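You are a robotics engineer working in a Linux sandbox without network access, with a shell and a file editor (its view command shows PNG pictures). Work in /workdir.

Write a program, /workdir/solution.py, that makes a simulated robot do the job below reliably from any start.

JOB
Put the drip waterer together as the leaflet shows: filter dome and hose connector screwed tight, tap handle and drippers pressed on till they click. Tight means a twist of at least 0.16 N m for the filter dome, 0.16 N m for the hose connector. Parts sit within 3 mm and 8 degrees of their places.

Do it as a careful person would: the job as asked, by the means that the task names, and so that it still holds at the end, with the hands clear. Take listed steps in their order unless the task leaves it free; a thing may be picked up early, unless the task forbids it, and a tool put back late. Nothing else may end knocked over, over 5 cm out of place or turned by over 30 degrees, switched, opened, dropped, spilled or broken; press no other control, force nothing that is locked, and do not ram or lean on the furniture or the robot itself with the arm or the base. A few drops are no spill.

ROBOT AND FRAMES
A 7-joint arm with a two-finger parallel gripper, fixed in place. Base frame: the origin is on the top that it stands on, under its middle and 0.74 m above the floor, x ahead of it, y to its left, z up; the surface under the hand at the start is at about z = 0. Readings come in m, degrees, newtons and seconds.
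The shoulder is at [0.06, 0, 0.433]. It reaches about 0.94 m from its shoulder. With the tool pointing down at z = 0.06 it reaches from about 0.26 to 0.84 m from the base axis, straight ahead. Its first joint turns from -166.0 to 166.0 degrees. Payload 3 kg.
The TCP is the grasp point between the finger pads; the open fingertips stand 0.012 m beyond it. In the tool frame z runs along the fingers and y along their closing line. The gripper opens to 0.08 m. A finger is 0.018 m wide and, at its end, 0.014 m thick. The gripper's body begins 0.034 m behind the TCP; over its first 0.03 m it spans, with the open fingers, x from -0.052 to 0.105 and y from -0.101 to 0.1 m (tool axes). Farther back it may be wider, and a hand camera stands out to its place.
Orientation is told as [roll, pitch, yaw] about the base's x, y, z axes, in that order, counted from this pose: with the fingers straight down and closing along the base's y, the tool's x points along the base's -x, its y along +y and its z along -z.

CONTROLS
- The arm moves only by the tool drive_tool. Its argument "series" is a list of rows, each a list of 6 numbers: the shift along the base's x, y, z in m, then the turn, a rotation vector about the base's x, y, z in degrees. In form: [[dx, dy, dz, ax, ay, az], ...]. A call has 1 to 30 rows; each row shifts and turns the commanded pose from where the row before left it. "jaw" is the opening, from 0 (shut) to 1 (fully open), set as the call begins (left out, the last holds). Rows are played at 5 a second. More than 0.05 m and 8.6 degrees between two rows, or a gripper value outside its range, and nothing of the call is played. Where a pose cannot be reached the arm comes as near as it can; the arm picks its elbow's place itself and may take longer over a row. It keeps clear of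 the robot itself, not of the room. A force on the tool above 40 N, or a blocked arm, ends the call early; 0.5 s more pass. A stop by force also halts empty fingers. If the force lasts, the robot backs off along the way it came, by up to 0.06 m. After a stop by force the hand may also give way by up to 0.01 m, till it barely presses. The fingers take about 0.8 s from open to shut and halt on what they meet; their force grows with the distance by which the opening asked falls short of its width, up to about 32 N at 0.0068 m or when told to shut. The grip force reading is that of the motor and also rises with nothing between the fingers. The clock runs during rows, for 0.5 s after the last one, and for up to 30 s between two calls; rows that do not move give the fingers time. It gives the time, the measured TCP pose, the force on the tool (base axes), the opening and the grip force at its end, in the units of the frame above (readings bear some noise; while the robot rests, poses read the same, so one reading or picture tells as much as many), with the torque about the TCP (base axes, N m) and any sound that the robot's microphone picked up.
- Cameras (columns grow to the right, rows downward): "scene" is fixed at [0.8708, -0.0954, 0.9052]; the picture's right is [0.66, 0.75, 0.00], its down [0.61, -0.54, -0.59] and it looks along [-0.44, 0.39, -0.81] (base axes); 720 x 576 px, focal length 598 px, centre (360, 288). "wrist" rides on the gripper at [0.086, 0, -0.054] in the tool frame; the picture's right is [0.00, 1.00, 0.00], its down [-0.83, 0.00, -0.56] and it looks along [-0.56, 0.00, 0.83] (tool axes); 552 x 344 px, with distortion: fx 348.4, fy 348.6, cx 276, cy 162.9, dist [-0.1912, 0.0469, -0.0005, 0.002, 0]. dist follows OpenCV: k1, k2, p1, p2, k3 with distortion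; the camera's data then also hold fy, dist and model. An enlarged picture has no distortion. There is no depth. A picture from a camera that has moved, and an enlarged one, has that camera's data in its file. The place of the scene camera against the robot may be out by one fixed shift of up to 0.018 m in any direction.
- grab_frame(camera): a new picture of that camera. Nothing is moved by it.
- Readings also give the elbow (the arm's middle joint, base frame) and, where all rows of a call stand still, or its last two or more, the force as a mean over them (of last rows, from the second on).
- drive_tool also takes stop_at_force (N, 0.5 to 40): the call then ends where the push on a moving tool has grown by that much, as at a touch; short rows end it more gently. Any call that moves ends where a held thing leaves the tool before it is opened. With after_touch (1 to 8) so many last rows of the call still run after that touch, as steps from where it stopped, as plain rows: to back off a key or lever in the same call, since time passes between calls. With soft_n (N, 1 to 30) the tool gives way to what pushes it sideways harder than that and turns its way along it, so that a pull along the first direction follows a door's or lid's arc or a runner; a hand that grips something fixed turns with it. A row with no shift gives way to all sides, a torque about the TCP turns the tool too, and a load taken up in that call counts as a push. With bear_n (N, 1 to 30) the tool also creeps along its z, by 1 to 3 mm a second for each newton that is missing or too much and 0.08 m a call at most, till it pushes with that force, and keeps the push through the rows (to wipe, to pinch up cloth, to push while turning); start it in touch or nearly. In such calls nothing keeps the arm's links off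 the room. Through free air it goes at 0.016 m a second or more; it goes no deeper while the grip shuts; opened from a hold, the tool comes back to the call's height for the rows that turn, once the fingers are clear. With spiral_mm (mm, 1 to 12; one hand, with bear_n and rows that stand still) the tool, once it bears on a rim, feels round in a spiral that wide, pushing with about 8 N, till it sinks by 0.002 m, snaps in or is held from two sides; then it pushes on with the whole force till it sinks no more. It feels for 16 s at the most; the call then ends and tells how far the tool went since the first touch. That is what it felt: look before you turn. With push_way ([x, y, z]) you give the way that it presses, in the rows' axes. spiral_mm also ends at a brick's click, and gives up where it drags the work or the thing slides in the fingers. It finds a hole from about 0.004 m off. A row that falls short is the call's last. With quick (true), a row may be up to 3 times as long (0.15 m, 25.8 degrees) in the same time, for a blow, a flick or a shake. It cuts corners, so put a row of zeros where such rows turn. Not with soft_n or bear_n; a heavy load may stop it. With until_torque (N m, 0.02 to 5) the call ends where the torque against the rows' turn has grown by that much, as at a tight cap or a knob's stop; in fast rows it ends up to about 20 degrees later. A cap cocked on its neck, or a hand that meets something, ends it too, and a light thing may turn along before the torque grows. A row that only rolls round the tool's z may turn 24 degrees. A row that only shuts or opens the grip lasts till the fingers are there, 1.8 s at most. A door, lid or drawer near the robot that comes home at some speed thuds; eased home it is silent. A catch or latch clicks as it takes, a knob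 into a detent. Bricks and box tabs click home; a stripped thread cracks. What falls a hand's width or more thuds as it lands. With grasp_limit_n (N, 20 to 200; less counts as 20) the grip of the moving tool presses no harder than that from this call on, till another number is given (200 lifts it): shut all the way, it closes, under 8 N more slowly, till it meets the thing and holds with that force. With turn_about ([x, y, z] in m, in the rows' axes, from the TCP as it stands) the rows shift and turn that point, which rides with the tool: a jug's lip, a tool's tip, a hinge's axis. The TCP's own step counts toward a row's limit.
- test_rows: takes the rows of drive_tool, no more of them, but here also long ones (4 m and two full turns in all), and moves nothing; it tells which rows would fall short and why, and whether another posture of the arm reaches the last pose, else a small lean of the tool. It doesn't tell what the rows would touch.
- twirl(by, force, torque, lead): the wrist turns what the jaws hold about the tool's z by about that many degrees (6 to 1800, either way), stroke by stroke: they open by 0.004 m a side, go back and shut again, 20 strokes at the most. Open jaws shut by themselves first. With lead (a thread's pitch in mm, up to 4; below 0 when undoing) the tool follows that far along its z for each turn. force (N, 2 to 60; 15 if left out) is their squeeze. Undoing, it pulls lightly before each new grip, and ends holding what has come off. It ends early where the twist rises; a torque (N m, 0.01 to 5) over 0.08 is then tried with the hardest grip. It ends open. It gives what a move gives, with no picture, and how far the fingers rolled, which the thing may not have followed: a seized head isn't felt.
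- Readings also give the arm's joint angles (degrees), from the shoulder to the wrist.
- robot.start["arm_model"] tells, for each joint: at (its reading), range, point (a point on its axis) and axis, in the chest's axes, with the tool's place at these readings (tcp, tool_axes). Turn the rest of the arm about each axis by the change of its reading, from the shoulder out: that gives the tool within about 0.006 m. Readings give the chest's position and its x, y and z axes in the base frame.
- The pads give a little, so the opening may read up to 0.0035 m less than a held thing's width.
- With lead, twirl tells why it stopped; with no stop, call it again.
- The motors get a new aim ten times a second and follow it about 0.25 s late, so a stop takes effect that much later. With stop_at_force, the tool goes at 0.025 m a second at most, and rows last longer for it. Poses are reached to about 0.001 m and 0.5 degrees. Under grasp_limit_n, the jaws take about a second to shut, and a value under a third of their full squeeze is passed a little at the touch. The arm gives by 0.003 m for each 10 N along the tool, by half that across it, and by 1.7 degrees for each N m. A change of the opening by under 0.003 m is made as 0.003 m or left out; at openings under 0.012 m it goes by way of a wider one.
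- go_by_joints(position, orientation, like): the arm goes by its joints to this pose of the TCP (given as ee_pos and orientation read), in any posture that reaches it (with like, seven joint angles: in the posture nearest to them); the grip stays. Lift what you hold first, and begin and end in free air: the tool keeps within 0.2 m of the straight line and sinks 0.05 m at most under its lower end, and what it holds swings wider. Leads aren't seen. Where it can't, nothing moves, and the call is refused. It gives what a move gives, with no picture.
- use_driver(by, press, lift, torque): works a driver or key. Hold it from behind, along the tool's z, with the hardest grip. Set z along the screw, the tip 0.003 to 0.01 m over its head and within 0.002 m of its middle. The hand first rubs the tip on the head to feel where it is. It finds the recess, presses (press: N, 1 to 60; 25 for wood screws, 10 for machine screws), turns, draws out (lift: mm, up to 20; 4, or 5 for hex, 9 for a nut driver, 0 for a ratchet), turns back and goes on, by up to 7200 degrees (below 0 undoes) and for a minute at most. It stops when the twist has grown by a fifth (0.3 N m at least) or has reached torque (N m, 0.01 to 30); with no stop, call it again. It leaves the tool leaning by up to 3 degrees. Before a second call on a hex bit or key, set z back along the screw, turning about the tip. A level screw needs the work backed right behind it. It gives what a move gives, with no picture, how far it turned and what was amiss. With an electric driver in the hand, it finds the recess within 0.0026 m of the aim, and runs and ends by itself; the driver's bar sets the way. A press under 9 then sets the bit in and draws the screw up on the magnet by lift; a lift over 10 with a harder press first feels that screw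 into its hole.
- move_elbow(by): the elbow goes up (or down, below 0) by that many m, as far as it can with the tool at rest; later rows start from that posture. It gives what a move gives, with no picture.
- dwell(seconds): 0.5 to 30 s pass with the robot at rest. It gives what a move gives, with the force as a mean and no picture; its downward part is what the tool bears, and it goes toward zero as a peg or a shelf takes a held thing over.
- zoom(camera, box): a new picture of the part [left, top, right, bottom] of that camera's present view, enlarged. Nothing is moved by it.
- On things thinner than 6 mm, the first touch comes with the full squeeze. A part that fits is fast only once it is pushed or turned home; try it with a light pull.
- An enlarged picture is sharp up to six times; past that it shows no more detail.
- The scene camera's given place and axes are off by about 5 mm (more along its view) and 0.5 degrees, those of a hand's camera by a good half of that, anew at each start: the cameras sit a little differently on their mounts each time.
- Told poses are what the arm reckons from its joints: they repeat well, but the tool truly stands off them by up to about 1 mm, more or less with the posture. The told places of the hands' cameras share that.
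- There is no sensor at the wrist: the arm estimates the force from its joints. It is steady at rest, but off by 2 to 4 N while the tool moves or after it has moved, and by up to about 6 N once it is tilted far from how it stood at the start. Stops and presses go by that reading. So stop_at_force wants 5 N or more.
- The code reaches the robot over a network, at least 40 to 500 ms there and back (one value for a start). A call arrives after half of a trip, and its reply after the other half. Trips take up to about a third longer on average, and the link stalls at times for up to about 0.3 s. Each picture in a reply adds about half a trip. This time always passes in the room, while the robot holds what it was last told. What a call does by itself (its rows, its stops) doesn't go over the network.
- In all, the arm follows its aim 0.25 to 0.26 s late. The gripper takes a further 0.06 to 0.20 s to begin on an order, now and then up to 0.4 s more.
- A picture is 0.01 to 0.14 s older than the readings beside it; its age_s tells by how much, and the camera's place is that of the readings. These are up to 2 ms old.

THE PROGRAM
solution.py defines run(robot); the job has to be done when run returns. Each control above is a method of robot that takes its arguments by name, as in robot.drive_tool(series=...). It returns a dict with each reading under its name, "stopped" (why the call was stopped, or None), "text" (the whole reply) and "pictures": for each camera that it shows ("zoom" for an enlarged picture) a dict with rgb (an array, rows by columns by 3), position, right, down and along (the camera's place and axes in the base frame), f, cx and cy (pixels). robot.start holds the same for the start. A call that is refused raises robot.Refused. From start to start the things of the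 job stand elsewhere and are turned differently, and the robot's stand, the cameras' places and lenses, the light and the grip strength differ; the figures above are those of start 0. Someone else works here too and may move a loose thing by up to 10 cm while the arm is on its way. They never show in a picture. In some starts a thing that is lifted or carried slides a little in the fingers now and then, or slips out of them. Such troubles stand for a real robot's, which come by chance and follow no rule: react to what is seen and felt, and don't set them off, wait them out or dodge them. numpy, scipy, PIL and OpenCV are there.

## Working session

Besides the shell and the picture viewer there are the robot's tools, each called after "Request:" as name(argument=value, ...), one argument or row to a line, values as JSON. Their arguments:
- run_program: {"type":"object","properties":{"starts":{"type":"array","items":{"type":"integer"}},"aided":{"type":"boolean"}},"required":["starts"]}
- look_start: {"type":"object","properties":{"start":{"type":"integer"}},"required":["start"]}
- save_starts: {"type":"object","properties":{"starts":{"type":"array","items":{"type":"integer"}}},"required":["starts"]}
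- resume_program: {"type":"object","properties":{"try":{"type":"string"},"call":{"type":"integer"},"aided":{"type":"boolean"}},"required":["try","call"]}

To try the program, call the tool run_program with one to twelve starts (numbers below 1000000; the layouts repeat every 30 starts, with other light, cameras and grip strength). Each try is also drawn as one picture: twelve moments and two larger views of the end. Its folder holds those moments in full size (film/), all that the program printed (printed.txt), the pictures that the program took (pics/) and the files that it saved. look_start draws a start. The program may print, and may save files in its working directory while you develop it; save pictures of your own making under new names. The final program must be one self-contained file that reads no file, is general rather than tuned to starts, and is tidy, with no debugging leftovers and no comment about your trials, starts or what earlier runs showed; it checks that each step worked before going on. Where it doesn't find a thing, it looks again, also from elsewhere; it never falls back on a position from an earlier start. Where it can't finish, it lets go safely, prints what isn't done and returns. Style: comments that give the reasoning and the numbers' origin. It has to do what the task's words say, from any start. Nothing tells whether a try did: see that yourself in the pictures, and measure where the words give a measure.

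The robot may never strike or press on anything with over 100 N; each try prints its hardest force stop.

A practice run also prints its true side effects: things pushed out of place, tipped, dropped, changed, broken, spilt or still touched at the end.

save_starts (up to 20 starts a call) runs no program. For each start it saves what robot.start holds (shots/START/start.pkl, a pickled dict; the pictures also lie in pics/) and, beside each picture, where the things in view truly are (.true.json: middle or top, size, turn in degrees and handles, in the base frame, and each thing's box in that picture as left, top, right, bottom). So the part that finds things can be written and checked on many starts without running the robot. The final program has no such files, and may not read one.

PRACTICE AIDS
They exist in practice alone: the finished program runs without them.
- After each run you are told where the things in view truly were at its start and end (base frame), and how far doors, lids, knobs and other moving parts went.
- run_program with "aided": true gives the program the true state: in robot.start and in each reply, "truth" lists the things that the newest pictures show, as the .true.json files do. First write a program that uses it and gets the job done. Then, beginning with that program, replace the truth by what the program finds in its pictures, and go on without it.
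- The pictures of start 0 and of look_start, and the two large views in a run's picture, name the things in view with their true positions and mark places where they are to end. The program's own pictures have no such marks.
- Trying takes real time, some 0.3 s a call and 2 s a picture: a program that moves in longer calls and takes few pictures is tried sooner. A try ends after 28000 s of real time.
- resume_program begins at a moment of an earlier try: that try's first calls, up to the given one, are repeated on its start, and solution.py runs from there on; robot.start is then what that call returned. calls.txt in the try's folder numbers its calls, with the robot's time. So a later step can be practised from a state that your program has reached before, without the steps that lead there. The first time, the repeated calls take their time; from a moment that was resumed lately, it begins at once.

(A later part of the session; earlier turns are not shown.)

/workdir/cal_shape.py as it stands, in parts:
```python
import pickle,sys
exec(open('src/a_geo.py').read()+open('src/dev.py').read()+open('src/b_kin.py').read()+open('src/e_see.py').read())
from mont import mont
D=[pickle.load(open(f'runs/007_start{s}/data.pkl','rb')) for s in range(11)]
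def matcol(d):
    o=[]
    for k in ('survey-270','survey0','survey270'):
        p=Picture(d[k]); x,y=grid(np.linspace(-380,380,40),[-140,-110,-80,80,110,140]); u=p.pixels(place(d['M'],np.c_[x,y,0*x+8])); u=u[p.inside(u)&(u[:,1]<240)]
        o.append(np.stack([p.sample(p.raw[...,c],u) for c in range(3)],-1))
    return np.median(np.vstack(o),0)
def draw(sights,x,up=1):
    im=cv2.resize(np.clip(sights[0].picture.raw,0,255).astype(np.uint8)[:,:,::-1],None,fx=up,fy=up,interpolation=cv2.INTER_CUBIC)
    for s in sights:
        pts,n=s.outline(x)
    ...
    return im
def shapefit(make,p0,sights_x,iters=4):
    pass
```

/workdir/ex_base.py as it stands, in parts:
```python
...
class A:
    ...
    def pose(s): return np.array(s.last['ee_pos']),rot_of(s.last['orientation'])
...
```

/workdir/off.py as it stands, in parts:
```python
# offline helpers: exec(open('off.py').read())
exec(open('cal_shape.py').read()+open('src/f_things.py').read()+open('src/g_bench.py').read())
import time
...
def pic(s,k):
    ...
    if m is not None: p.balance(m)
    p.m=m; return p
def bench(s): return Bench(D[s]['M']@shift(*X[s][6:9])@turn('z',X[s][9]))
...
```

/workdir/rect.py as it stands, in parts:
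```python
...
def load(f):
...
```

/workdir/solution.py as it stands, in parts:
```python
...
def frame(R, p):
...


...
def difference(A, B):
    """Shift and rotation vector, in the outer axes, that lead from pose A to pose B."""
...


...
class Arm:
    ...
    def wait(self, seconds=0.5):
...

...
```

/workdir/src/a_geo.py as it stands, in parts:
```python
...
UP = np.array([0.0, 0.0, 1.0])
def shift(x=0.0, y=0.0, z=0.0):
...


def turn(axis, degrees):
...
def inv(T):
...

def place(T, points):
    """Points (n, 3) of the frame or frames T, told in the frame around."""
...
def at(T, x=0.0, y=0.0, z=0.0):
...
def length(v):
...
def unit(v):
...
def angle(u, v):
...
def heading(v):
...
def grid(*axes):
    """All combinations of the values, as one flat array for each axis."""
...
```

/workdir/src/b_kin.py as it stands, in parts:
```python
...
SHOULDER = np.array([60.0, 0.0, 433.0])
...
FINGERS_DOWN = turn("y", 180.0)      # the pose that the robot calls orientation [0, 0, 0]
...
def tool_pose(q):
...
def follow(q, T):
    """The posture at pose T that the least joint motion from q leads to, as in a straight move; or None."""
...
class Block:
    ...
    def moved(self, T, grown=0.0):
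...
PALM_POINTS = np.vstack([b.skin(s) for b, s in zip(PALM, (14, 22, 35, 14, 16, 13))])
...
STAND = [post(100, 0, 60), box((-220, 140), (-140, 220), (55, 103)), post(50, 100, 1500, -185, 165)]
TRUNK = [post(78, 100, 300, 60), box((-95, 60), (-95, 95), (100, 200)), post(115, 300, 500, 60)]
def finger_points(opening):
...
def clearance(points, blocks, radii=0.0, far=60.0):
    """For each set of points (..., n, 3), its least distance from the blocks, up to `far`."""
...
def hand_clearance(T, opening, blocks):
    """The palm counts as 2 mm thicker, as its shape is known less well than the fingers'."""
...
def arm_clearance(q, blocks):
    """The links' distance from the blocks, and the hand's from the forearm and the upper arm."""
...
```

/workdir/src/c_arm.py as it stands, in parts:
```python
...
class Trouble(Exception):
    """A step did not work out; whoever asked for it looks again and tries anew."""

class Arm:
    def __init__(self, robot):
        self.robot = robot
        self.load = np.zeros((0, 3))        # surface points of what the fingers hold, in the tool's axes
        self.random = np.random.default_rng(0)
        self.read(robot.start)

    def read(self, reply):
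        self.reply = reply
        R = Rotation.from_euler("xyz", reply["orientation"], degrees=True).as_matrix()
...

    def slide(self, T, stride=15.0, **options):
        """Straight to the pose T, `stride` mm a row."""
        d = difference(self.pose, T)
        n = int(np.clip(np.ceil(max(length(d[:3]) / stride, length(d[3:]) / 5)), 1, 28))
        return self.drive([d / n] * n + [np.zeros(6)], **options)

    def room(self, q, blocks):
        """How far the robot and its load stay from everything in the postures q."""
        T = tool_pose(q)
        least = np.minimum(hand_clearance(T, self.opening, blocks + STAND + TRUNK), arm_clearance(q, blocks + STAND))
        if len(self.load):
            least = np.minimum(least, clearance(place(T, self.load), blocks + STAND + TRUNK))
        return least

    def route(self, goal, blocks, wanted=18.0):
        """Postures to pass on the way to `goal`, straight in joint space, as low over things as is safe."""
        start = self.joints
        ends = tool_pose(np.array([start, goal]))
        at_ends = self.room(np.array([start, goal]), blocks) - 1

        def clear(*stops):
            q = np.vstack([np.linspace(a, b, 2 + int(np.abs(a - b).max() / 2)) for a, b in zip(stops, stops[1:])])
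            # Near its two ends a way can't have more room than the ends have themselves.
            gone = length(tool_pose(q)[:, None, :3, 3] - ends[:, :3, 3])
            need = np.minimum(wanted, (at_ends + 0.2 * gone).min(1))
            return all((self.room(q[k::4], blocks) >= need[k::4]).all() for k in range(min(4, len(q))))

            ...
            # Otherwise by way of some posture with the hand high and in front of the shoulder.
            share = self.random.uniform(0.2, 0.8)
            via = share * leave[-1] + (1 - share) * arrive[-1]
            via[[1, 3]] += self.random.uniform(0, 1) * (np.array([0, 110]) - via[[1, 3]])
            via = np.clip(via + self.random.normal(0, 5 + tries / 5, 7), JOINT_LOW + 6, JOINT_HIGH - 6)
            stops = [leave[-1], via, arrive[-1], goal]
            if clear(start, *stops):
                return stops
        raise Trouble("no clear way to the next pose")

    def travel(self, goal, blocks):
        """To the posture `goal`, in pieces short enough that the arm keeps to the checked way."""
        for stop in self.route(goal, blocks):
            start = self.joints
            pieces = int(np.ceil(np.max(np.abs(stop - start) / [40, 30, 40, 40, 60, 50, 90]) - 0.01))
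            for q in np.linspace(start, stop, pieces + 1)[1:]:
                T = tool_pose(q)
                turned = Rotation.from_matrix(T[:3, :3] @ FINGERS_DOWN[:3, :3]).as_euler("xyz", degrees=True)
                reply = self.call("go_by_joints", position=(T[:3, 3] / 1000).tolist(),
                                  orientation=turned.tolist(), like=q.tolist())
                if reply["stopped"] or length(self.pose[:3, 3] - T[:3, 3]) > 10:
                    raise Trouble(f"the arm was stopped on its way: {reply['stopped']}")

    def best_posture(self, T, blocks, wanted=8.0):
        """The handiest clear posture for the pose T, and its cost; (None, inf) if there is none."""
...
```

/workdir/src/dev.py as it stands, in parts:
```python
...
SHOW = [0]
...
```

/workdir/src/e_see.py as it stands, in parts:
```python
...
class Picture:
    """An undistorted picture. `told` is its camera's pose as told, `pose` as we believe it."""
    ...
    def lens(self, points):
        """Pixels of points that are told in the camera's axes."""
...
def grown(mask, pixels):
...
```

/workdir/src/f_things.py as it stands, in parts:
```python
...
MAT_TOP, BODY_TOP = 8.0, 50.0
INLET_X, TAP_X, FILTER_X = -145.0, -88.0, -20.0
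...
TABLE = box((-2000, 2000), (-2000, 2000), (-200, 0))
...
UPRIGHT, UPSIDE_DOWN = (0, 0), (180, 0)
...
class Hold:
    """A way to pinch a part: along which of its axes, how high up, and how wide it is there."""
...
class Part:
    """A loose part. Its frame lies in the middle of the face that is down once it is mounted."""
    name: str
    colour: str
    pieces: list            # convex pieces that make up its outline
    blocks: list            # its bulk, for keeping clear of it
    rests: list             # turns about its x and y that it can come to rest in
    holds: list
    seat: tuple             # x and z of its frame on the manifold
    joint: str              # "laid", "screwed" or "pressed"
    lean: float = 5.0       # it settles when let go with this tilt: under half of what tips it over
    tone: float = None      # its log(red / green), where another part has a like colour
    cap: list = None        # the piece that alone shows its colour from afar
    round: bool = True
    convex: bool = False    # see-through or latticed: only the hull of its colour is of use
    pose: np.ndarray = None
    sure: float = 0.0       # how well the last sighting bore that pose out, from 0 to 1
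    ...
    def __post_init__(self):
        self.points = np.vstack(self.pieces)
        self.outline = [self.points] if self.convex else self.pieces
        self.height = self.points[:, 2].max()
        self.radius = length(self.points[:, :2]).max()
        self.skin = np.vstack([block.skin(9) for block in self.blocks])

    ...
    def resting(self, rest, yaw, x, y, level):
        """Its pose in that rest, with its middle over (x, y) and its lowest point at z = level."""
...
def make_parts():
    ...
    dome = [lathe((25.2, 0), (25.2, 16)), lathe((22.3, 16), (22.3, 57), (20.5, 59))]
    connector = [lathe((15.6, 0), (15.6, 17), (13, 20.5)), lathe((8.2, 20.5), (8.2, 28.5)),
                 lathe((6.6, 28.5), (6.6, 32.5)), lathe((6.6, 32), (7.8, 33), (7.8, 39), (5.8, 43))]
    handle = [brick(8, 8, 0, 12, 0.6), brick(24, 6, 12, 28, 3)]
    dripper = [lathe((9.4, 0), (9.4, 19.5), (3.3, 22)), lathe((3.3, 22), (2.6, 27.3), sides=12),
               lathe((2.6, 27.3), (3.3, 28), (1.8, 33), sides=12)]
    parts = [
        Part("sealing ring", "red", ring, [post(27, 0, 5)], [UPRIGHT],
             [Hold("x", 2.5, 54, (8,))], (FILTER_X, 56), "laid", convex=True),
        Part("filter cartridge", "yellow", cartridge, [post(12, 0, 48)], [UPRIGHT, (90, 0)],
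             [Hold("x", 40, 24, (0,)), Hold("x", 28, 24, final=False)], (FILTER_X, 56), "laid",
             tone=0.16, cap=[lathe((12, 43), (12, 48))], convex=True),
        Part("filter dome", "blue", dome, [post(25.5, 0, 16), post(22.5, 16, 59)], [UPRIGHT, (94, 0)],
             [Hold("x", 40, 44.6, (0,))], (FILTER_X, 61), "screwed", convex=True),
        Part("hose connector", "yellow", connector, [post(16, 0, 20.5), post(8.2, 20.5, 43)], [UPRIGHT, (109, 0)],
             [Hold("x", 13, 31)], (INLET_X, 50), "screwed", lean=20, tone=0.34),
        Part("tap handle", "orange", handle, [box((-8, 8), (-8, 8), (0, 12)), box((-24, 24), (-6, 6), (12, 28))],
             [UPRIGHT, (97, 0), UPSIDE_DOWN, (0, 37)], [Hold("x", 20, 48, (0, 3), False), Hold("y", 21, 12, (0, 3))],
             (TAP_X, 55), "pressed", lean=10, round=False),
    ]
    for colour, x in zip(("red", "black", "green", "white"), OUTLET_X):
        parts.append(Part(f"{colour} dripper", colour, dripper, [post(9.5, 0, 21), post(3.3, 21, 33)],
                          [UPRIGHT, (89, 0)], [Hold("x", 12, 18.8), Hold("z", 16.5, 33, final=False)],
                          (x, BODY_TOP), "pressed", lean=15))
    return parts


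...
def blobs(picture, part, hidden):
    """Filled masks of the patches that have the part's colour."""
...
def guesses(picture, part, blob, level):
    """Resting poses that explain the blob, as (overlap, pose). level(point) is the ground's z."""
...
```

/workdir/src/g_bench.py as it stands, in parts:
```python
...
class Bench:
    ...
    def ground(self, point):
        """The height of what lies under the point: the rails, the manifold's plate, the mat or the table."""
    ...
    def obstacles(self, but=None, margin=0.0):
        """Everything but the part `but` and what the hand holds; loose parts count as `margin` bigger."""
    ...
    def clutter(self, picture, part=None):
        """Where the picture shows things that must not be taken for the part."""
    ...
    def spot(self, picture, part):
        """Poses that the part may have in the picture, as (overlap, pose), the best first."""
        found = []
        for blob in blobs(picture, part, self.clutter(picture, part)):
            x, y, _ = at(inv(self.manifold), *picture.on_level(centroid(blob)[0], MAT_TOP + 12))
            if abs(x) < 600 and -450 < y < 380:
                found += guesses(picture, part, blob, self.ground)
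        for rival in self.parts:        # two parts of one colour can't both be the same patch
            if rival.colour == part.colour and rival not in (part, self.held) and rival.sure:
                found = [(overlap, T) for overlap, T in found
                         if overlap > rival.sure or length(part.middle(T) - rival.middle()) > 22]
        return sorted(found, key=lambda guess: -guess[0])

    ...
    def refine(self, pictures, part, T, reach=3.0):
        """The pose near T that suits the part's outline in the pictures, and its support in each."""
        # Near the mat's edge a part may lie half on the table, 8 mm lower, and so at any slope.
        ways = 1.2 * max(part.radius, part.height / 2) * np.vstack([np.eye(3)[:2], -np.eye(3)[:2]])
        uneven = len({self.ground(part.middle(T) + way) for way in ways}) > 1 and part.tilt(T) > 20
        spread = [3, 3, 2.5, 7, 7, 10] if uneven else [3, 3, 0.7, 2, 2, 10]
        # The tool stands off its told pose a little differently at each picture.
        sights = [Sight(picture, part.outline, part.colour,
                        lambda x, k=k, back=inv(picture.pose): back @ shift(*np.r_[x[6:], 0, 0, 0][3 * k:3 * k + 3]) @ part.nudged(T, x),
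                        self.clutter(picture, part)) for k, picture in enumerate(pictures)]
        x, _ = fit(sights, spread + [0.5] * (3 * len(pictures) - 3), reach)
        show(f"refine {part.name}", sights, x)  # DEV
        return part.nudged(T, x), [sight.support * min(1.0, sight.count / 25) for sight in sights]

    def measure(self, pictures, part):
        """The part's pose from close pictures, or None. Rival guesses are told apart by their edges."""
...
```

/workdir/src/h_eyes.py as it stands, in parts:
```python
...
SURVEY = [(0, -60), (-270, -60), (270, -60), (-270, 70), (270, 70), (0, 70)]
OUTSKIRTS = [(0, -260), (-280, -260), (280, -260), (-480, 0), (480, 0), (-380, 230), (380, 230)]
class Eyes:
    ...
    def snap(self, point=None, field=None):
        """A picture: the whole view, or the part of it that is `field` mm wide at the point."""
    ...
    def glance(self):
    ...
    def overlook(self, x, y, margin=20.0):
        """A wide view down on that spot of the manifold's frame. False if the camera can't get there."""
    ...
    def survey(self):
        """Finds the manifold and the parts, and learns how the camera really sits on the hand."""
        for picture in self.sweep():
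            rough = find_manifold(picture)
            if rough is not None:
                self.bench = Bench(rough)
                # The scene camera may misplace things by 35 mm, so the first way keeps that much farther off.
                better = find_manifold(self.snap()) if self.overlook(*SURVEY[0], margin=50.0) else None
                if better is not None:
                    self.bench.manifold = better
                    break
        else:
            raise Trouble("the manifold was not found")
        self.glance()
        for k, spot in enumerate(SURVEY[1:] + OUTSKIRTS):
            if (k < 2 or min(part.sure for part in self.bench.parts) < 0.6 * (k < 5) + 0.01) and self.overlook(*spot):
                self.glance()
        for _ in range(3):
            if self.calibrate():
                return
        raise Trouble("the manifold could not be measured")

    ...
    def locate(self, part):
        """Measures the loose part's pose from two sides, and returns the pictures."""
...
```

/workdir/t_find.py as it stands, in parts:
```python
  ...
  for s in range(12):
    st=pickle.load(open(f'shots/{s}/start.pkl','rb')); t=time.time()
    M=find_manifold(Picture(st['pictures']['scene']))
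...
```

```bash
cd /workdir; python - <<'EOF'
s=open('src/g_bench.py').read()
s=s.replace('''        uneven = len({self.ground(part.middle(T) + way) for way in ways}) > 1 and part.tilt(T) > 20
        spread = [3, 3, 2.5, 7, 7, 10] if uneven else [3, 3, 0.7, 2, 2, 10]
''','''        spread = [3, 3, 0.7, 2, 2, 10]
        if len({self.ground(part.middle(T) + way) for way in ways}) > 1:
            spread, reach = [4, 4, 4, 7, 7, 10], 1.7 * reach
''')
s=s.replace('''        found = []
        for blob in blobs(picture, part, self.clutter(picture, part)):
''','''        found, hidden = [], self.clutter(picture, part)
        fringe = grown(np.pad(hidden[1:-1, 1:-1], 1, constant_values=1), 2)
        for blob in blobs(picture, part, hidden):
''').replace('''                found += guesses(picture, part, blob, self.ground)
''','''                cut = 0.15 * (blob & fringe).any()        # it may be the tip of something bigger
                found += [(overlap - cut, T) for overlap, T in guesses(picture, part, blob, self.ground)]
''')
open('src/g_bench.py','w').write(s)
s=open('src/h_eyes.py').read()
s=s.replace('''        for k, spot in enumerate(SURVEY[1:] + OUTSKIRTS):
            if (k < 2 or min(part.sure for part in self.bench.parts) < 0.6 * (k < 5) + 0.01) and self.overlook(*spot):
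''','''        for spot in SURVEY[1:] + OUTSKIRTS:
            if (spot in SURVEY or not all(part.sure for part in self.bench.parts)) and self.overlook(*spot):
''')
open('src/h_eyes.py','w').write(s)

s=open('src/c_arm.py').read()
s=s.replace('''class Arm:
''','''class NoWay(Trouble):
    """No clear way was found, and the arm has not moved."""


class Arm:
    CRUISE = 75.0       # a height that clears any loose part, wherever it may have been moved to

''')
s=s.replace('''    def slide(self''','''    def open(self):
        if self.opening < 78:
            self.grip(80)

    def slide(self''')
s=s.replace('''    def route(self, goal, blocks, wanted=18.0):''','''    def lowest(self, T):
        return place(T, np.vstack([finger_points(self.opening), PALM_POINTS[::7], self.load]))[..., 2].min(-1)

    def route(self, goal, blocks, wanted):''')
s=s.replace('''            gone = length(tool_pose(q)[:, None, :3, 3] - ends[:, :3, 3])
            need = np.minimum(wanted, (at_ends + 0.2 * gone).min(1))
            return all(''','''            T = tool_pose(q)
            gone = T[:, None, :3, 3] - ends[:, :3, 3]
            need = np.minimum(wanted, (at_ends + 0.2 * length(gone)).min(1))
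            height = np.minimum(self.CRUISE, (self.lowest(ends) - 4 + 0.4 * length(gone[..., :2])).min(1))
            return (self.lowest(T) >= height).all() and all(''')
s=s.replace('raise Trouble("no clear way','raise NoWay("no clear way').replace('''def travel(self, goal, blocks):''','''def travel(self, goal, blocks, wanted=18.0):''').replace("self.route(goal, blocks):","self.route(goal, blocks, wanted):")
open('src/c_arm.py','w').write(s)
EOF
cat > src/i_plan.py <<'EOF'
# ---------------------------------------------------------------------------
# Choosing how to take a part, where to set it down, and how to bring it to its seat.
# ---------------------------------------------------------------------------

GAP = 7.0           # between each open finger and the part
STANDOFF = 40.0     # from where the hand goes straight in
HOVER = 16.0        # between a part's foot and what it is to go on


@dataclass
class Move:
    """A pose of the tool, the posture from which it is reached in a straight line, and their cost."""
    tool: np.ndarray
    start: np.ndarray
    cost: float
    hold: Hold = None
    rest: tuple = None


def tight(room, enough):
    """A cost that grows as the room shrinks below `enough`."""
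    return 2 * np.maximum(0, 1 - room / enough) ** 2


def cheapest(costs, work_out, most=60):
    """The best of the moves that work_out(k) gives, trying the k of least cost first."""
    best = None
    for tried, k in enumerate(np.argsort(costs)):
        if not np.isfinite(costs[k]) or (best is not None and (costs[k] + 0.4 > best.cost or tried > most)):
            break
        move = work_out(k)
        if move is not None:
            move.cost += costs[k]
            best = move if best is None or move.cost < best.cost else best
    return best


class Planner:
    def __init__(self, arm, bench):
        self.arm, self.bench = arm, bench

    def reach(self, T, start, blocks, *then):
        """The move from the pose `start` straight to T, if the arm can make it and go on to the poses `then`."""
        q, cost = self.arm.best_posture(T, blocks)
        if q is None:
            return None
        ends = [follow(q, end) for end in (start,) + then]
        if any(end is None or np.abs(end - q)[:6].max() > 50 for end in ends) or arm_clearance(np.array(ends), blocks + STAND).min() < 6:
            return None
        return Move(T, ends[0], cost)

    def grips(self, part, T, hold, pitches):
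        """Poses of the tool in the part's frame for that hold, and their costs."""
        standing = abs(T[2, 2]) > 0.9
        spins = [0] if not part.round else np.arange(0, 180, 15) if standing else [0, -12, 12, -24, 24]
        spin, pitch, flip, back = grid(spins if hold.axis != "z" else [0], pitches, [0, 180], hold.backs)
        level = heading(np.cross(T[2, :3], UP)) if part.round and not standing else 0.0
        along = {"x": turn("z", 90), "y": np.eye(4), "z": turn("x", 90)}[hold.axis]
        G = (turn("z", level + spin) @ shift(z=hold.height) @ along @ turn("y", pitch) @ FINGERS_DOWN
             @ turn("z", flip) @ shift(z=-back))
        tool = T @ G
        tilt, slope = angle(tool[:, :3, 2], -UP), np.degrees(np.arcsin(np.abs(tool[:, 2, 1]).clip(0, 1)))
        keep = (tilt < 66) & (slope < 30)
        return G[keep], ((tilt / 60) ** 2 + slope / 15 + (back - hold.backs[0]) / 12 + (hold.axis == "z"))[keep]

    def settings(self, part, G, opening, rest):
        """For grips G, tool poses that set the part down on z = 0 in that rest; and costs, inf where none does."""
        up = part.resting(rest, 0, 0, 0, 0)[2, :3] @ G[:, :3, :3]         # in the tool's axes
        if part.round and rest[0] % 180:                                  # it may lie on any side
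            axis = G[:, 2, :3]
            side = unit(np.cross(axis, [0, 1, 0]))
            side = np.where(np.abs(axis[:, 1:2]) > 0.7, [0, 0, -1], side * -np.sign(side[:, 2:] + 1e-9))
            up = axis * np.cos(np.radians(rest[0])) + side * np.sin(np.radians(rest[0]))
        exact = np.degrees(np.arctan2(up[:, 0], -up[:, 2]))
        poses, costs = np.tile(np.eye(4), (len(G), 1, 1)), np.full(len(G), np.inf)
        for lean in np.linspace(0, part.lean, 4):
            tilt = exact - np.clip(exact, -lean, lean)
            todo = np.isinf(costs) & (np.abs(tilt) < 62) & (np.abs(up[:, 1]) < 0.45)
            if todo.any():
                T = (turn("y", tilt) @ FINGERS_DOWN @ turn("x", -np.degrees(np.arcsin(up[:, 1].clip(-1, 1)))))[todo]
                T = shift(z=-place(T @ inv(G[todo]), part.points)[..., 2].min(-1)) @ T
                room = hand_clearance(T, opening, [TABLE])
                poses[todo] = T
                costs[todo] = np.where(room > 1, (tilt[todo] / 60) ** 2 + lean / part.lean + tight(room, 4), np.inf)
        return poses, costs

    def pick(self, part, T, rest=None):
        """The best way to take the part at pose T: for setting it down in `rest`, or else for mounting it."""
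        blocks = self.bench.obstacles(but=part, margin=2)
        own = [block.moved(T) for block in part.blocks]
        options = []
        for hold in part.holds:
            opening = min(80, hold.width + 2 * GAP)
            if rest is None and not hold.final:
                continue
            pitches = np.arange(-180, 180, 4) if rest else [0, -10, 10, -20, 20] if part.joint == "pressed" else [0]
            G, costs = self.grips(part, T, hold, pitches)
            if rest is not None:
                costs += self.settings(part, G, opening, rest)[1]
            G, costs = G[costs < np.inf], costs[costs < np.inf]
            rooms = np.min([hand_clearance(T @ G @ shift(z=-back), opening, blocks + STAND + TRUNK) for back in (0, STANDOFF)], 0)
            rooms = np.minimum(rooms, clearance(place(T @ G, PALM_POINTS), own))
            options += [(cost + tight(room, 5), grip, hold) for cost, room, grip in zip(costs, rooms, G) if room > 0.7]

        seatings = {}

        def work_out(k):
            _, grip, hold = options[k]
            move = self.reach(T @ grip, T @ grip @ shift(z=-STANDOFF), blocks, shift(z=15) @ T @ grip)
            if move is not None and rest is None:
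                key = np.round(inv(grip)[:3, 2:], 2).tobytes()         # grips that differ only by a spin mount alike
                if key not in seatings:
                    seatings[key] = self.mount(part, grip, hold)
                if seatings[key] is None:
                    return None
                move.cost += seatings[key].cost
            if move is not None:
                move.hold, move.rest = hold, rest
            return move

        return cheapest([option[0] for option in options], work_out)

    def mount(self, part, grip, hold):
        """The best way to bring the part, held in that grip, down on its seat."""
        blocks = self.bench.obstacles(but=part, margin=2)
        T = self.bench.seat(part) @ turn("z", np.arange(0, 360, 15 if part.round else 180)) @ grip
        swings = (0, -STROKE / 2, -STROKE) if part.joint == "screwed" else (0,)
        seat = self.bench.seat(part)
        rooms = np.min([hand_clearance(seat @ turn("z", swing) @ inv(seat) @ T, hold.width + 7, blocks + STAND + TRUNK) for swing in swings], 0)
        rise = part.rise + HOVER
        # The camera has to see the part's foot and the seat from where the hand hovers.
        eye = at(shift(z=rise) @ T, 86, 0, -54)
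        mounted = [block.moved(other.pose) for other in self.bench.parts if other.mounted and other.seat[0] != part.seat[0] for block in other.blocks]
        blind = clearance(np.linspace(eye, at(seat, z=part.rise), 16).swapaxes(0, 1), mounted) < 3
        costs = np.where(rooms > 0.7, tight(rooms, 7) + 3 * blind, np.inf)
        return cheapest(costs, lambda k: self.reach(
            T[k], shift(z=rise) @ T[k], blocks, *[seat @ turn("z", swing) @ inv(seat) @ T[k] for swing in swings[1:]]))

    def spots(self, part):
        """Free spots on the mat, and their costs: least near the part, where the arm works at ease."""
        points = place(self.bench.manifold, np.c_[(*grid(np.arange(-360, 361, 30), np.arange(-125, 141, 22)), np.full(325, MAT_TOP + 16))])
        blocks = [block for block in self.bench.obstacles(but=part) if at(block.pose, z=block.half[2])[2] > MAT_TOP + 1]
        room = clearance(points[:, None], blocks + STAND, far=100) - part.radius
        ease = length(points[:, :2] - SHOULDER[:2])
        costs = ((ease - 450) / 170) ** 2 + 2 * tight(room, 60) + length(points - part.middle()) / 300
        costs[room < 22] = np.inf
        chosen = []
        for k in np.argsort(costs):
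            if np.isfinite(costs[k]) and len(chosen) < 10 and all(length(points[k] - points[j]) > 45 for j in chosen):
                chosen.append(k)
        return points[chosen] * [1, 1, 0] + [0, 0, MAT_TOP], costs[chosen]

    def put(self, part, grip, hold, rest):
        """The best way to set the held part down in that rest, where its next step can be taken."""
        opening = min(80, hold.width + 2 * GAP)
        (pose,), (cost,) = self.settings(part, grip[None], opening, rest)
        if np.isinf(cost):
            return None
        blocks = self.bench.obstacles(but=part, margin=4)
        points, costs = self.spots(part)
        k, yaw = grid(np.arange(len(points)), np.arange(0, 360, 20))
        T = shift(*points[k].T) @ turn("z", yaw) @ shift(*-part.middle(pose @ inv(grip))[:2]) @ pose
        others = [block for block in blocks if at(block.pose, z=block.half[2])[2] > MAT_TOP + 1] + STAND + TRUNK
        rooms = np.min([hand_clearance(T @ shift(z=-back), opening, others) for back in (0, STANDOFF)], 0)
        costs = np.where(rooms > 5, costs[k] + tight(rooms, 20), np.inf)

        def work_out(k):
            move = self.reach(T[k], shift(z=25) @ T[k], blocks, T[k] @ shift(z=-STANDOFF))
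            if move is not None and (rest != UPRIGHT or not part.round):
                then = self.take(part, self.settled(part, T[k] @ inv(grip), rest), last_resort=False)
                if then is None:
                    return None
                move.cost += then.cost
            return move

        return cheapest(costs, work_out, most=60 if rest == UPRIGHT and part.round else 6)

    def settled(self, part, T, rest):
        """The pose that the part settles in when it is let go at T on the mat."""
        middle = part.middle(T)
        still = part.resting(rest, 0, 0, 0, 0)
        axis = 2 if rest[0] % 180 else 0
        return part.resting(rest, heading(T[:3, axis]) - heading(still[:3, axis]), middle[0], middle[1], MAT_TOP)

    def take(self, part, T, last_resort=True):
        """The pick that brings the part at pose T nearest to its seat."""
        aims = [None] * int(part.tilt(T) < 15) + [UPRIGHT] * int(last_resort or part.tilt(T) >= 15)
        if last_resort:
            aims += part.rests[1:2]       # else it is first laid down where, and as, it is easier to take
        return next(filter(None, (self.pick(part, T, rest) for rest in aims)), None)


EOF
python - <<'EOF'
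s=open('/workdir/src/f_things.py').read()
s=s.replace('''        self.outline = [''','''        self.rise = self.seat[2] - self.seat[1]
        self.outline = [''').replace("seat: tuple             # x and z of its frame on the manifold","seat: tuple             # x and z of its frame on the manifold, and z of the top of what it goes on")
s=s.replace('(FILTER_X, 56), "laid"','(FILTER_X, 56, 69), "laid"').replace('(FILTER_X, 61)','(FILTER_X, 61, 104)').replace('(INLET_X, 50)','(INLET_X, 50, 61)').replace('(TAP_X, 55)','(TAP_X, 55, 67)').replace('(x, BODY_TOP)','(x, BODY_TOP, 61)')
open('/workdir/src/f_things.py','w').write(s)
s=open('/workdir/src/i_plan.py').read()
s=s.replace("HOVER = 16.0 ","STROKE = 90.0       # how far the hand turns a screwed part between two grips\nHOVER = 16.0 ")
open('/workdir/src/i_plan.py','w').write(s)
EOF
cat > t_plan.py <<'EOF'
exec(open('off.py').read()+open('src/c_arm.py').read()+open('src/i_plan.py').read())
class R:
    def __init__(s,st): s.start=st
def lying(s,part,B):
    T=B.measure([pic(s,part.name)],part); return T
def desc(m): return 'NONE' if m is None else f"c{m.cost:.1f} tilt{angle(m.tool[:3,2],-UP):.0f}"+(f" {m.hold.axis} {m.rest}" if m.hold else '')
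log=lambda *a:None
for s in map(int,sys.argv[1:]):
    B=bench(s);arm=Arm(R(pickle.load(open(f'shots/{s}/start.pkl','rb'))));P=Planner(arm,B)
    for part in B.parts: part.pose=lying(s,part,B)
    for part in B.parts:
        o=[];t=time.time()
        for it in range(4):
            m=P.take(part,part.pose);o.append('pick '+desc(m))
            if m is None or m.rest is None: break
            g=inv(part.pose)@m.tool; n=P.put(part,g,m.hold,m.rest);o.append('put '+desc(n))
            if n is None: break
            o[-1]+=f' res{abs(part.tilt(n.tool@inv(g))-m.rest[0]):.0f}'
            part.pose=P.settled(part,n.tool@inv(g),m.rest)
        print(s,part.name[:9],' > '.join(o),f'{time.time()-t:.1f}s')
        part.pose=B.seat(part);part.mounted=True
EOF
python t_plan.py 0 5
```

```text
0 sealing r pick c1.2 tilt0 x None 0.1s
0 filter ca pick c0.5 tilt1 x None 0.2s
0 filter do pick c0.5 tilt2 x None 0.4s
0 hose conn pick c0.6 tilt7 x (109, 0) > put c4.1 tilt9 res0 > pick c3.1 tilt57 x (0, 0) > put c1.0 tilt32 res20 > pick c1.0 tilt0 x None 4.2s
0 tap handl pick NONE 0.1s
0 red dripp pick c3.8 tilt28 x (0, 0) > put c1.5 tilt50 res10 > pick c1.0 tilt0 x None 1.6s
0 black dri pick c1.1 tilt2 x (89, 0) > put c5.5 tilt3 res0 > pick c4.0 tilt25 x (0, 0) > put c0.6 tilt49 res15 > pick c1.0 tilt0 x None 5.0s
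0 green dri pick c8.4 tilt42 x (89, 0) > put c9.4 tilt43 res0 > pick c4.0 tilt25 x (0, 0) > put c0.7 tilt49 res15 > pick c1.0 tilt0 x None 5.0s
0 white dri pick c6.1 tilt30 x (89, 0) > put c5.9 tilt31 res0 > pick c4.1 tilt21 x (0, 0) > put c0.6 tilt53 res15 > pick c1.0 tilt0 x None 5.4s
5 sealing r pick c1.1 tilt0 x None 0.1s
5 filter ca pick c0.6 tilt1 x None 0.3s
5 filter do pick c0.6 tilt1 x None 0.5s
5 hose conn pick c0.3 tilt1 x (109, 0) > put c4.0 tilt1 res0 > pick c3.4 tilt57 x (0, 0) > put c1.1 tilt32 res20 > pick c1.4 tilt0 x None 4.6s
5 tap handl pick NONE 0.0s
5 red dripp pick c6.7 tilt21 x (0, 0) > put c1.0 tilt53 res15 > pick c1.2 tilt0 x None 1.4s
5 black dri pick c3.7 tilt30 x (0, 0) > put c0.9 tilt50 res10 > pick c1.0 tilt0 x None 1.5s
5 green dri pick c8.3 tilt22 x (0, 0) > put c1.1 tilt53 res15 > pick c1.1 tilt0 x None 1.4s
5 white dri pick c1.9 tilt0 z (89, 0) > put c4.3 tilt1 res0 > pick c3.8 tilt25 x (0, 0) > put c1.1 tilt49 res15 > pick c1.1 tilt0 x None 4.6s
```

```bash
cd /workdir; python - <<'EOF'
s=open('src/i_plan.py').read()
s=s.replace("def grips(self, part, T, hold, pitches):","def grips(self, part, T, hold, pitches, sides):")
s=s.replace('''        spin, pitch, flip, back = grid(spins if hold.axis != "z" else [0], pitches, [0, 180], hold.backs)''','''        spin, pitch, flip, back, side = grid(spins if hold.axis != "z" else [0], pitches, [0, 180], hold.backs, sides)''')
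s=s.replace("@ shift(z=-back))\n","@ shift(side, 0, -back))\n")
s=s.replace('''        return G[keep], ((tilt / 60) ** 2 + slope / 15 + (back - hold.backs[0]) / 12 + (hold.axis == "z"))[keep]''','''        off_middle = (back - hold.backs[0]) / 12 + np.abs(side) / 12
        return G[keep], ((tilt / 60) ** 2 + slope / 15 + off_middle + (hold.axis == "z"))[keep]''')
s=s.replace('''            pitches = np.arange(-180, 180, 4) if rest else [0, -10, 10, -20, 20] if part.joint == "pressed" else [0]
            G, costs = self.grips(part, T, hold, pitches)
            if rest is not None:
                costs += self.settings(part, G, opening, rest)[1]
            G, costs = G[costs < np.inf], costs[costs < np.inf]
''','''            if rest is None:
                G, costs = self.grips(part, T, hold, [0, -10, 10, -20, 20] if part.joint == "pressed" else [0], [0])
            else:
                G, costs = self.grips(part, T, hold, np.arange(-180, 180, 4), [-5, 0, 5])
                above = place(T @ G, finger_points(opening))[..., 2].min(-1) > self.bench.ground(part.middle(T)) - 8
                G, costs = G[above], costs[above] + self.settings(part, G[above], opening, rest)[1]
            G, costs = G[costs < np.inf], costs[costs < np.inf]
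''')
open('src/i_plan.py','w').write(s)
s=open('src/f_things.py').read()
s=s.replace('[Hold("x", 20, 48, (0, 3), False), Hold("y", 21, 12, (0, 3))]','[Hold("x", 20, 48, final=False), Hold("y", 21, 12, (0, 3))]')
open('src/f_things.py','w').write(s)
EOF
python t_plan.py 0 5 2 3 4 | grep -v "sealing\|filter"
```

```text
0 hose conn pick c0.6 tilt7 x (109, 0) > put c4.1 tilt9 res0 > pick c3.1 tilt57 x (0, 0) > put c1.0 tilt32 res20 > pick c1.0 tilt0 x None 8.7s
0 tap handl pick c4.4 tilt37 x (0, 0) > put c2.3 tilt53 res7 > pick c1.0 tilt10 y None 2.4s
0 red dripp pick c3.8 tilt28 x (0, 0) > put c1.5 tilt50 res10 > pick c1.0 tilt0 x None 1.7s
0 black dri pick c1.1 tilt2 x (89, 0) > put c5.0 tilt3 res0 > pick c3.4 tilt41 x (0, 0) > put c1.0 tilt33 res15 > pick c1.0 tilt0 x None 7.5s
0 green dri pick c8.4 tilt42 x (89, 0) > put c6.9 tilt43 res0 > pick c4.8 tilt41 x (0, 0) > put c0.9 tilt33 res15 > pick c1.0 tilt0 x None 7.4s
0 white dri pick c4.6 tilt34 x (89, 0) > put c5.9 tilt35 res0 > pick c4.1 tilt21 x (0, 0) > put c0.6 tilt53 res15 > pick c1.0 tilt0 x None 7.7s
5 hose conn pick c0.3 tilt1 x (109, 0) > put c4.0 tilt1 res0 > pick c3.4 tilt57 x (0, 0) > put c1.1 tilt32 res20 > pick c1.4 tilt0 x None 9.0s
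5 tap handl pick NONE 0.1s
5 red dripp pick c6.7 tilt21 x (0, 0) > put c1.0 tilt53 res15 > pick c1.2 tilt0 x None 1.5s
5 black dri pick c3.2 tilt42 x (0, 0) > put c1.1 tilt33 res15 > pick c1.0 tilt0 x None 1.6s
5 green dri pick c8.3 tilt22 x (0, 0) > put c1.1 tilt53 res15 > pick c1.1 tilt0 x None 1.5s
5 white dri pick c1.9 tilt0 z (89, 0) > put c4.2 tilt1 res0 > pick c3.7 tilt49 x (0, 0) > put c1.3 tilt30 res10 > pick c1.0 tilt0 x None 7.4s
2 hose conn pick c3.3 tilt54 x (0, 0) > put c1.1 tilt36 res20 > pick c1.1 tilt0 x None 1.5s
2 tap handl pick c3.7 tilt43 x (97, 0) > put c7.9 tilt43 res0 > pick c4.9 tilt33 x (0, 0) > put c1.7 tilt54 res10 > pick c1.1 tilt10 y None 6.3s
2 red dripp pick c6.8 tilt17 x (0, 0) > put c1.3 tilt57 res15 > pick c1.0 tilt0 x None 1.5s
2 black dri pick c1.4 tilt2 x (89, 0) > put c4.5 tilt3 res0 > pick c3.2 tilt41 x (0, 0) > put c0.4 tilt33 res15 > pick c0.9 tilt0 x None 6.1s
2 green dri pick c2.1 tilt1 z (89, 0) > put c4.3 tilt1 res0 > pick c3.1 tilt49 x (0, 0) > put c0.4 tilt30 res10 > pick c0.9 tilt0 x None 6.0s
2 white dri pick c4.2 tilt20 x (0, 0) > put c1.2 tilt53 res15 > pick c0.9 tilt0 x None 1.2s
3 hose conn pick c1.4 tilt25 x (109, 0) > put c4.9 tilt23 res0 > pick c3.4 tilt53 x (0, 0) > put c0.6 tilt36 res20 > pick c2.5 tilt0 x None 8.4s
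3 tap handl pick c6.5 tilt34 x (0, 0) > put c2.9 tilt54 res10 > pick c2.1 tilt20 y None 2.6s
3 red dripp pick c1.4 tilt5 x (89, 0) > put c4.6 tilt1 res0 > pick c3.6 tilt45 x (0, 0) > put c0.8 tilt29 res15 > pick c1.1 tilt0 x None 6.7s
3 black dri pick c4.0 tilt18 x (0, 0) > put c1.1 tilt53 res15 > pick c1.2 tilt0 x None 1.9s
3 green dri pick c3.1 tilt30 x (0, 0) > put c0.8 tilt51 res5 > pick c1.2 tilt10 x None 2.0s
3 white dri pick c0.9 tilt0 x (89, 0) > put c3.9 tilt1 res0 > pick c3.2 tilt49 x (0, 0) > put c0.8 tilt30 res10 > pick c1.2 tilt0 x None 6.4s
4 hose conn pick c3.8 tilt52 x (0, 0) > put c1.0 tilt36 res20 > pick c0.9 tilt0 x None 1.9s
4 tap handl pick NONE 0.2s
4 red dripp pick c9.6 tilt36 z (89, 0) > put c5.0 tilt1 res0 > pick c3.1 tilt49 x (0, 0) > put c0.7 tilt30 res10 > pick c1.0 tilt0 x None 6.4s
4 black dri pick c4.0 tilt27 x (0, 0) > put c1.3 tilt45 res15 > pick c1.1 tilt0 x None 1.9s
4 green dri pick c1.0 tilt0 x (89, 0) > put c5.3 tilt1 res0 > pick c3.9 tilt25 x (0, 0) > put c0.5 tilt49 res15 > pick c1.0 tilt0 x None 8.0s
4 white dri pick c3.5 tilt30 x (0, 0) > put c1.1 tilt51 res5 > pick c1.0 tilt0 x None 2.3s
```

```bash
cd /workdir
cat > build.py <<'EOF'
import sys,re,glob,base64
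# python build.py [extra dev main] [state.pkl]   |  python build.py final
files=sorted(glob.glob('src/?_*.py'))
if sys.argv[1:]==['final']:
    s=''.join(open(f).read() for f in files)
    s=''.join(l for l in s.splitlines(True) if not l.rstrip().endswith('# DEV')).rstrip()+'\n'
else:
    k=[i for i,f in enumerate(files) if 'a_geo' in f][0]
    s=''.join(open(f).read() for f in files[:k+1]+['src/dev.py']+files[k+1:])
    if len(sys.argv)>2: s+='\nSTATE = %r\n'%base64.b64encode(open(sys.argv[2],'rb').read())
    if len(sys.argv)>1: s+=open(sys.argv[1]).read()
open('solution.py','w').write(s); compile(s,'solution.py','exec'); print(len(s.splitlines()),'lines')
EOF
cat >> src/dev.py <<'EOF'
def save_state(job, tag):
    b = job.bench
    _pickle.dump(dict(M=b.manifold, corr=job.eyes.correction, mat=job.eyes.mat, mount=job.eyes.mount, lens=(job.eyes.lens.size, job.eyes.lens.f, job.eyes.lens.centre), parts=[(p.pose, p.sure, p.mounted) for p in b.parts],
                      held=None if b.held is None else b.parts.index(b.held), grip=getattr(job, 'grip', None), hold=None if b.held is None else b.held.holds.index(job.hold)), open(f'state_{tag}.pkl', 'wb'))
    print('STATE', tag, 'clock', job.arm.reply['clock'])
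def load_state(robot):
    import base64
    st = _pickle.loads(base64.b64decode(STATE))
    job = Job.__new__(Job); job.arm = Arm(robot); e = job.eyes = Eyes.__new__(Eyes)
    e.arm, e.mount, e.correction, e.mat = job.arm, st['mount'], st['corr'], st['mat']
    e.lens = Picture.__new__(Picture); e.lens.size, e.lens.f, e.lens.centre = st['lens']
    b = job.bench = e.bench = Bench(st['M']); job.planner = Planner(job.arm, b)
    for p, v in zip(b.parts, st['parts']): p.pose, p.sure, p.mounted = v
    if st['held'] is not None:
        b.held = b.parts[st['held']]; job.hold = b.held.holds[st['hold']]; job.carry(st['grip'])
    return job
def keep(tag, picture):
    SHOW[0] += 1
    im = np.ascontiguousarray(np.clip(picture.raw, 0, 255).astype(np.uint8)[:, :, ::-1]); cv2.putText(im, f'{SHOW[0]} {tag}', (3, 14), 0, .45, (0, 255, 255), 1)
    cv2.imwrite(f'dbg_{SHOW[0]:03d}_{tag.replace(" ", "_")}.jpg', im)
    p = {k: getattr(picture, k) for k in ('told', 'pose', 'f', 'centre', 'opening', 'tool')}; p['raw'] = np.uint8(np.clip(picture.raw + .5, 0, 255)); p['mat'] = (picture.raw / picture.rgb)[np.isfinite(picture.raw / picture.rgb).all(-1)][0]
    _pickle.dump(p, open(f'dbg_{SHOW[0]:03d}.pkl', 'wb'))
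EOF
cat > src/j_job.py <<'EOF'
# ---------------------------------------------------------------------------
# The job.
# ---------------------------------------------------------------------------

class Job:
    def __init__(self, robot):
        self.arm = Arm(robot)
        self.eyes = Eyes(self.arm)
        self.bench = self.planner = self.grip = self.hold = None

    def prepare(self):
        self.eyes.survey()
        self.bench = self.eyes.bench
        self.planner = Planner(self.arm, self.bench)

    def carry(self, grip):
        """Notes how the held part sits in the hand: `grip` is the tool's pose in the part's frame."""
        self.grip = grip
        self.arm.load = place(inv(grip), self.bench.held.skin)
        self.bench.held.pose = self.arm.pose @ inv(grip)

    def pick(self, part, move, pictures):
        arm, bench = self.arm, self.bench
        grip, opening = inv(part.pose) @ move.tool, min(80, move.hold.width + 2 * GAP)
        arm.grip(opening)
        arm.travel(move.start, bench.obstacles())
        arm.wait()
        self.eyes.glance()
        picture = self.eyes.snap(part.middle(), 70 + part.radius)
        T, supports = bench.refine(pictures + [picture], part, part.pose)
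        log("recheck", np.array(supports), difference(part.pose, T))  # DEV
        if supports[-1] < 0.4:
            raise Trouble(f"the {part.name} is no longer where it was")
        part.pose = T
        tool = T @ grip
        arm.slide(tool @ shift(z=-12))
        arm.slide(tool, stop_at_force=8)
        log("pick error", difference(arm.pose, tool))  # DEV
        self.squeeze(part, move.hold)
        bench.held, self.hold = part, move.hold
        self.carry(inv(T) @ arm.pose)
        arm.slide(shift(z=20) @ arm.pose)

    def squeeze(self, part, hold):
        self.arm.grip(0)

    def let_go(self, opening):
        part = self.bench.held
        part.pose = self.arm.pose @ inv(self.grip)
        self.arm.grip(opening)
        self.bench.held, self.arm.load = None, np.zeros((0, 3))


EOF
cat > m1.py <<'EOF'
def run(robot):
    global VERBOSE
    VERBOSE=False
    job=Job(robot); job.prepare(); save_state(job,'survey'); VERBOSE=True
    arm,eyes,bench,planner=job.arm,job.eyes,job.bench,job.planner
    for p in bench.parts: log(p.name,p.sure,p.middle() if p.pose is not None else None)
    ring=bench.parts[0]
    def squeeze(part,hold):
        if part is ring:
            for w in (57,53.5,50):
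                arm.grip(w,grasp_limit_n=20); arm.wait(); keep(f'ring {w}',eyes.snap(at(arm.pose,z=8),90))
                if arm.reply['finger_force']>8: break
        else: arm.grip(0,grasp_limit_n=20 if part.joint=='laid' else 200)
    job.squeeze=squeeze
    for part in bench.parts[:3]:
        pics=eyes.locate(part); m=planner.take(part,part.pose); job.pick(part,m,pics)
        m=planner.mount(part,job.grip,job.hold); arm.travel(m.start,bench.obstacles()); arm.wait()
        keep('hover',eyes.snap(at(arm.pose@inv(job.grip),z=0),120)); save_state(job,'hover%d'%bench.parts.index(part))
        arm.slide(shift(z=part.rise+3)@m.tool); arm.wait();keep('near',eyes.snap(at(arm.pose@inv(job.grip),z=0),120))
        arm.slide(shift(z=-2 if part is ring else -22)@m.tool,stride=3,stop_at_force=5)
        log('foot',at(inv(bench.manifold)@arm.pose@inv(job.grip))); arm.wait();keep('down',eyes.snap(at(arm.pose@inv(job.grip),z=10),120))
        if part.joint=='screwed':
            save_state(job,'touch'); break
        job.let_go(job.hold.width+10); part.mounted=True
        arm.slide(shift(z=40)@arm.pose); arm.wait(); keep('after',eyes.snap(at(part.pose,z=10),120))
EOF
python build.py m1.py
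```

```text
1416 lines
```

Request:
run_program(
  starts=[0],
)

```text
start 0: the program ran to its end; ended at 168 s after 152 calls; force stops 0; side effects: dw bowl is still touched; picture: runs/008_start0/film.png
truly, at the start (base frame, m): sealing ring middle [0.19, 0.37, 0.021], turned 0.0 degrees; filter cartridge middle [0.138, 0.43, 0.032], turned 65.0 degrees; filter dome middle [0.079, 0.389, 0.038], turned -7.0 degrees; hose connector middle [0.255, 0.229, 0.021], turned 42.0 degrees; tap handle middle [0.69, 0.203, 0.016], turned 43.0 degrees; red dripper middle [0.72, 0.319, 0.018], turned 126.0 degrees; black dripper middle [0.703, 0.414, 0.018], turned 0.0 degrees; green dripper middle [0.823, 0.364, 0.018], turned -11.0 degrees; white dripper middle [0.787, 0.412, 0.018], turned -9.0 degrees; waterer leaflet middle [0.44, 0.585, 0.134], turned 0.0 degrees; drip manifold middle [0.44, 0.31, 0.039], turned 0.0 degrees; watering board middle [0.44, 0.315, 0.009], turned 0.0 degrees
truly, at the end (base frame, m): sealing ring middle [0.19, 0.371, 0.021], turned -1.0 degrees; filter dome middle [0.42, 0.31, 0.096], turned -11.0 degrees; hose connector middle [0.256, 0.227, 0.021], turned 15.0 degrees; tap handle middle [0.69, 0.203, 0.016], turned 43.0 degrees; red dripper middle [0.723, 0.321, 0.018], turned 28.0 degrees; black dripper middle [0.703, 0.417, 0.018], turned 98.0 degrees; green dripper middle [0.823, 0.368, 0.018], turned 87.0 degrees; white dripper middle [0.787, 0.415, 0.018], turned 89.0 degrees; drip manifold middle [0.44, 0.31, 0.039], turned 0.0 degrees; watering board middle [0.44, 0.315, 0.009], turned 0.0 degrees; waterer leaflet middle [0.44, 0.585, 0.134], turned 0.0 degrees
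3] w 58.7 0.1  
   . 148.1 go_by dq 3.9  [79.5, 390.6, 86.4] [-0.1, -0.9, -146.1] F [-0.1, 0.5, 0.2] T [0.01, -0.08, -0.01] w 58.7 0.0  
   . 149.2 dwell  {'seconds': 0.5} [79.7, 390.5, 86.7] [-0.1, -0.9, -146.3] F [-0.6, 0.3, 0.1] T [0.02, -0.12, -0.01] w 58.7 0.1  
recheck [0.85, 0.85, 0.63] [0.27, -0.09, -0.23, 0.2, -0.31, 0.6]
   . 151.0 drive [-0.3, -0.7, -28.3, 0.2, -0.3, 0.8]  [79.6, 389.5, 57.9] [-0.1, -0.5, -145.2] F [0.8, -1.2, -0.4] T [0.12, 0.11, -0.1] w 58.7 0.2  
   . 152.2 drive [-0.3, 0.3, -11.5, -0.0, 0.0, -0.3] {'stop_at_force': 8} [79.8, 389.7, 46.5] [-0.1, -0.5, -145.7] F [0.8, -0.5, 0.8] T [0.07, 0.15, 0.01] w 58.7 0.0  
pick error [-0.5, 0.07, -0.11, -0.01, 0.01, 0.17]
   . 153.9 drive [0.0, 0.0, 0.0, 0.0, 0.0, 0.0] {'jaw': 0.0, 'grasp_limit_n': 200} [79.8, 389.8, 46.6] [-0.2, -0.4, -145.7] F [0.8, -0.6, 0.9] T [0.08, 0.14, 0.01] w 46.0 32.1  
   . 155.2 drive [0.0, 0.0, 20.0, 0.0, 0.0, 0.0]  [79.5, 390.0, 66.7] [-0.2, -0.5, -145.7] F [-1.5, 0.3, -2.2] T [-0.02, -0.11, -0.07] w 46.0 32.0  
   . 156.8 go_by dq 2.3  [256.4, 396.8, 136.3] [0.3, 0.3, -148.0] F [-2.3, -0.1, -1.0] T [0.01, -0.15, -0.04] w 46.0 31.6  
   . 158.4 go_by dq 3.7  [421.1, 310.5, 220.2] [-0.1, 0.2, -150.0] F [0.8, 0.0, -2.0] T [-0.1, 0.06, -0.16] w 46.0 32.2  
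   . 159.5 go_by dq 1.5  [421.0, 310.5, 159.8] [-0.1, 0.2, -150.0] F [-0.8, 1.0, 0.0] T [-0.15, -0.05, -0.03] w 46.0 31.8  
   . 160.7 dwell  {'seconds': 0.5} [421.0, 310.6, 160.1] [-0.1, 0.2, -150.0] F [-0.7, 1.0, 0.0] T [-0.15, -0.04, -0.04] w 46.0 32.3  
STATE hover2 clock 160.7
   . 161.9 drive [0.0, -0.1, -13.0, -0.0, 0.1, -0.2]  [420.7, 309.9, 147.0] [-0.1, 0.2, -150.5] F [-0.2, 0.4, -0.2] T [-0.06, -0.02, -0.03] w 46.0 31.2  
   . 163.0 dwell  {'seconds': 0.5} [420.7, 309.9, 147.0] [-0.1, 0.2, -150.5] F [-0.3, 0.4, -0.2] T [-0.05, -0.03, -0.02] w 46.0 31.6  
   . 166.8 drive [0.3, 0.6, -67.9, -0.0, 0.1, 0.3] {'stop_at_force': 5} [421.0, 310.2, 106.6] [0.0, 0.3, -150.5] F [-0.5, 1.2, 0.3] T [-0.26, -0.02, -0.08] w 45.8 31.3 stopped in row 15: the force on the tool changed by as much as was asked; the commanded pose now lies on the row's line, as far along as the tool got ["stopped in row 15: the force on the tool changed by as much as was asked; the commanded pose now lies on the row's line, as far along as the tool got"]
foot [-19.86, -0.32, 66.48]
   . 168.0 dwell  {'seconds': 0.5} [421.0, 310.2, 106.6] [0.0, 0.3, -150.5] F [-0.6, 1.5, 0.1] T [-0.25, 0.0, -0.08] w 45.8 32.1  
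STATE touch clock 168.0
```

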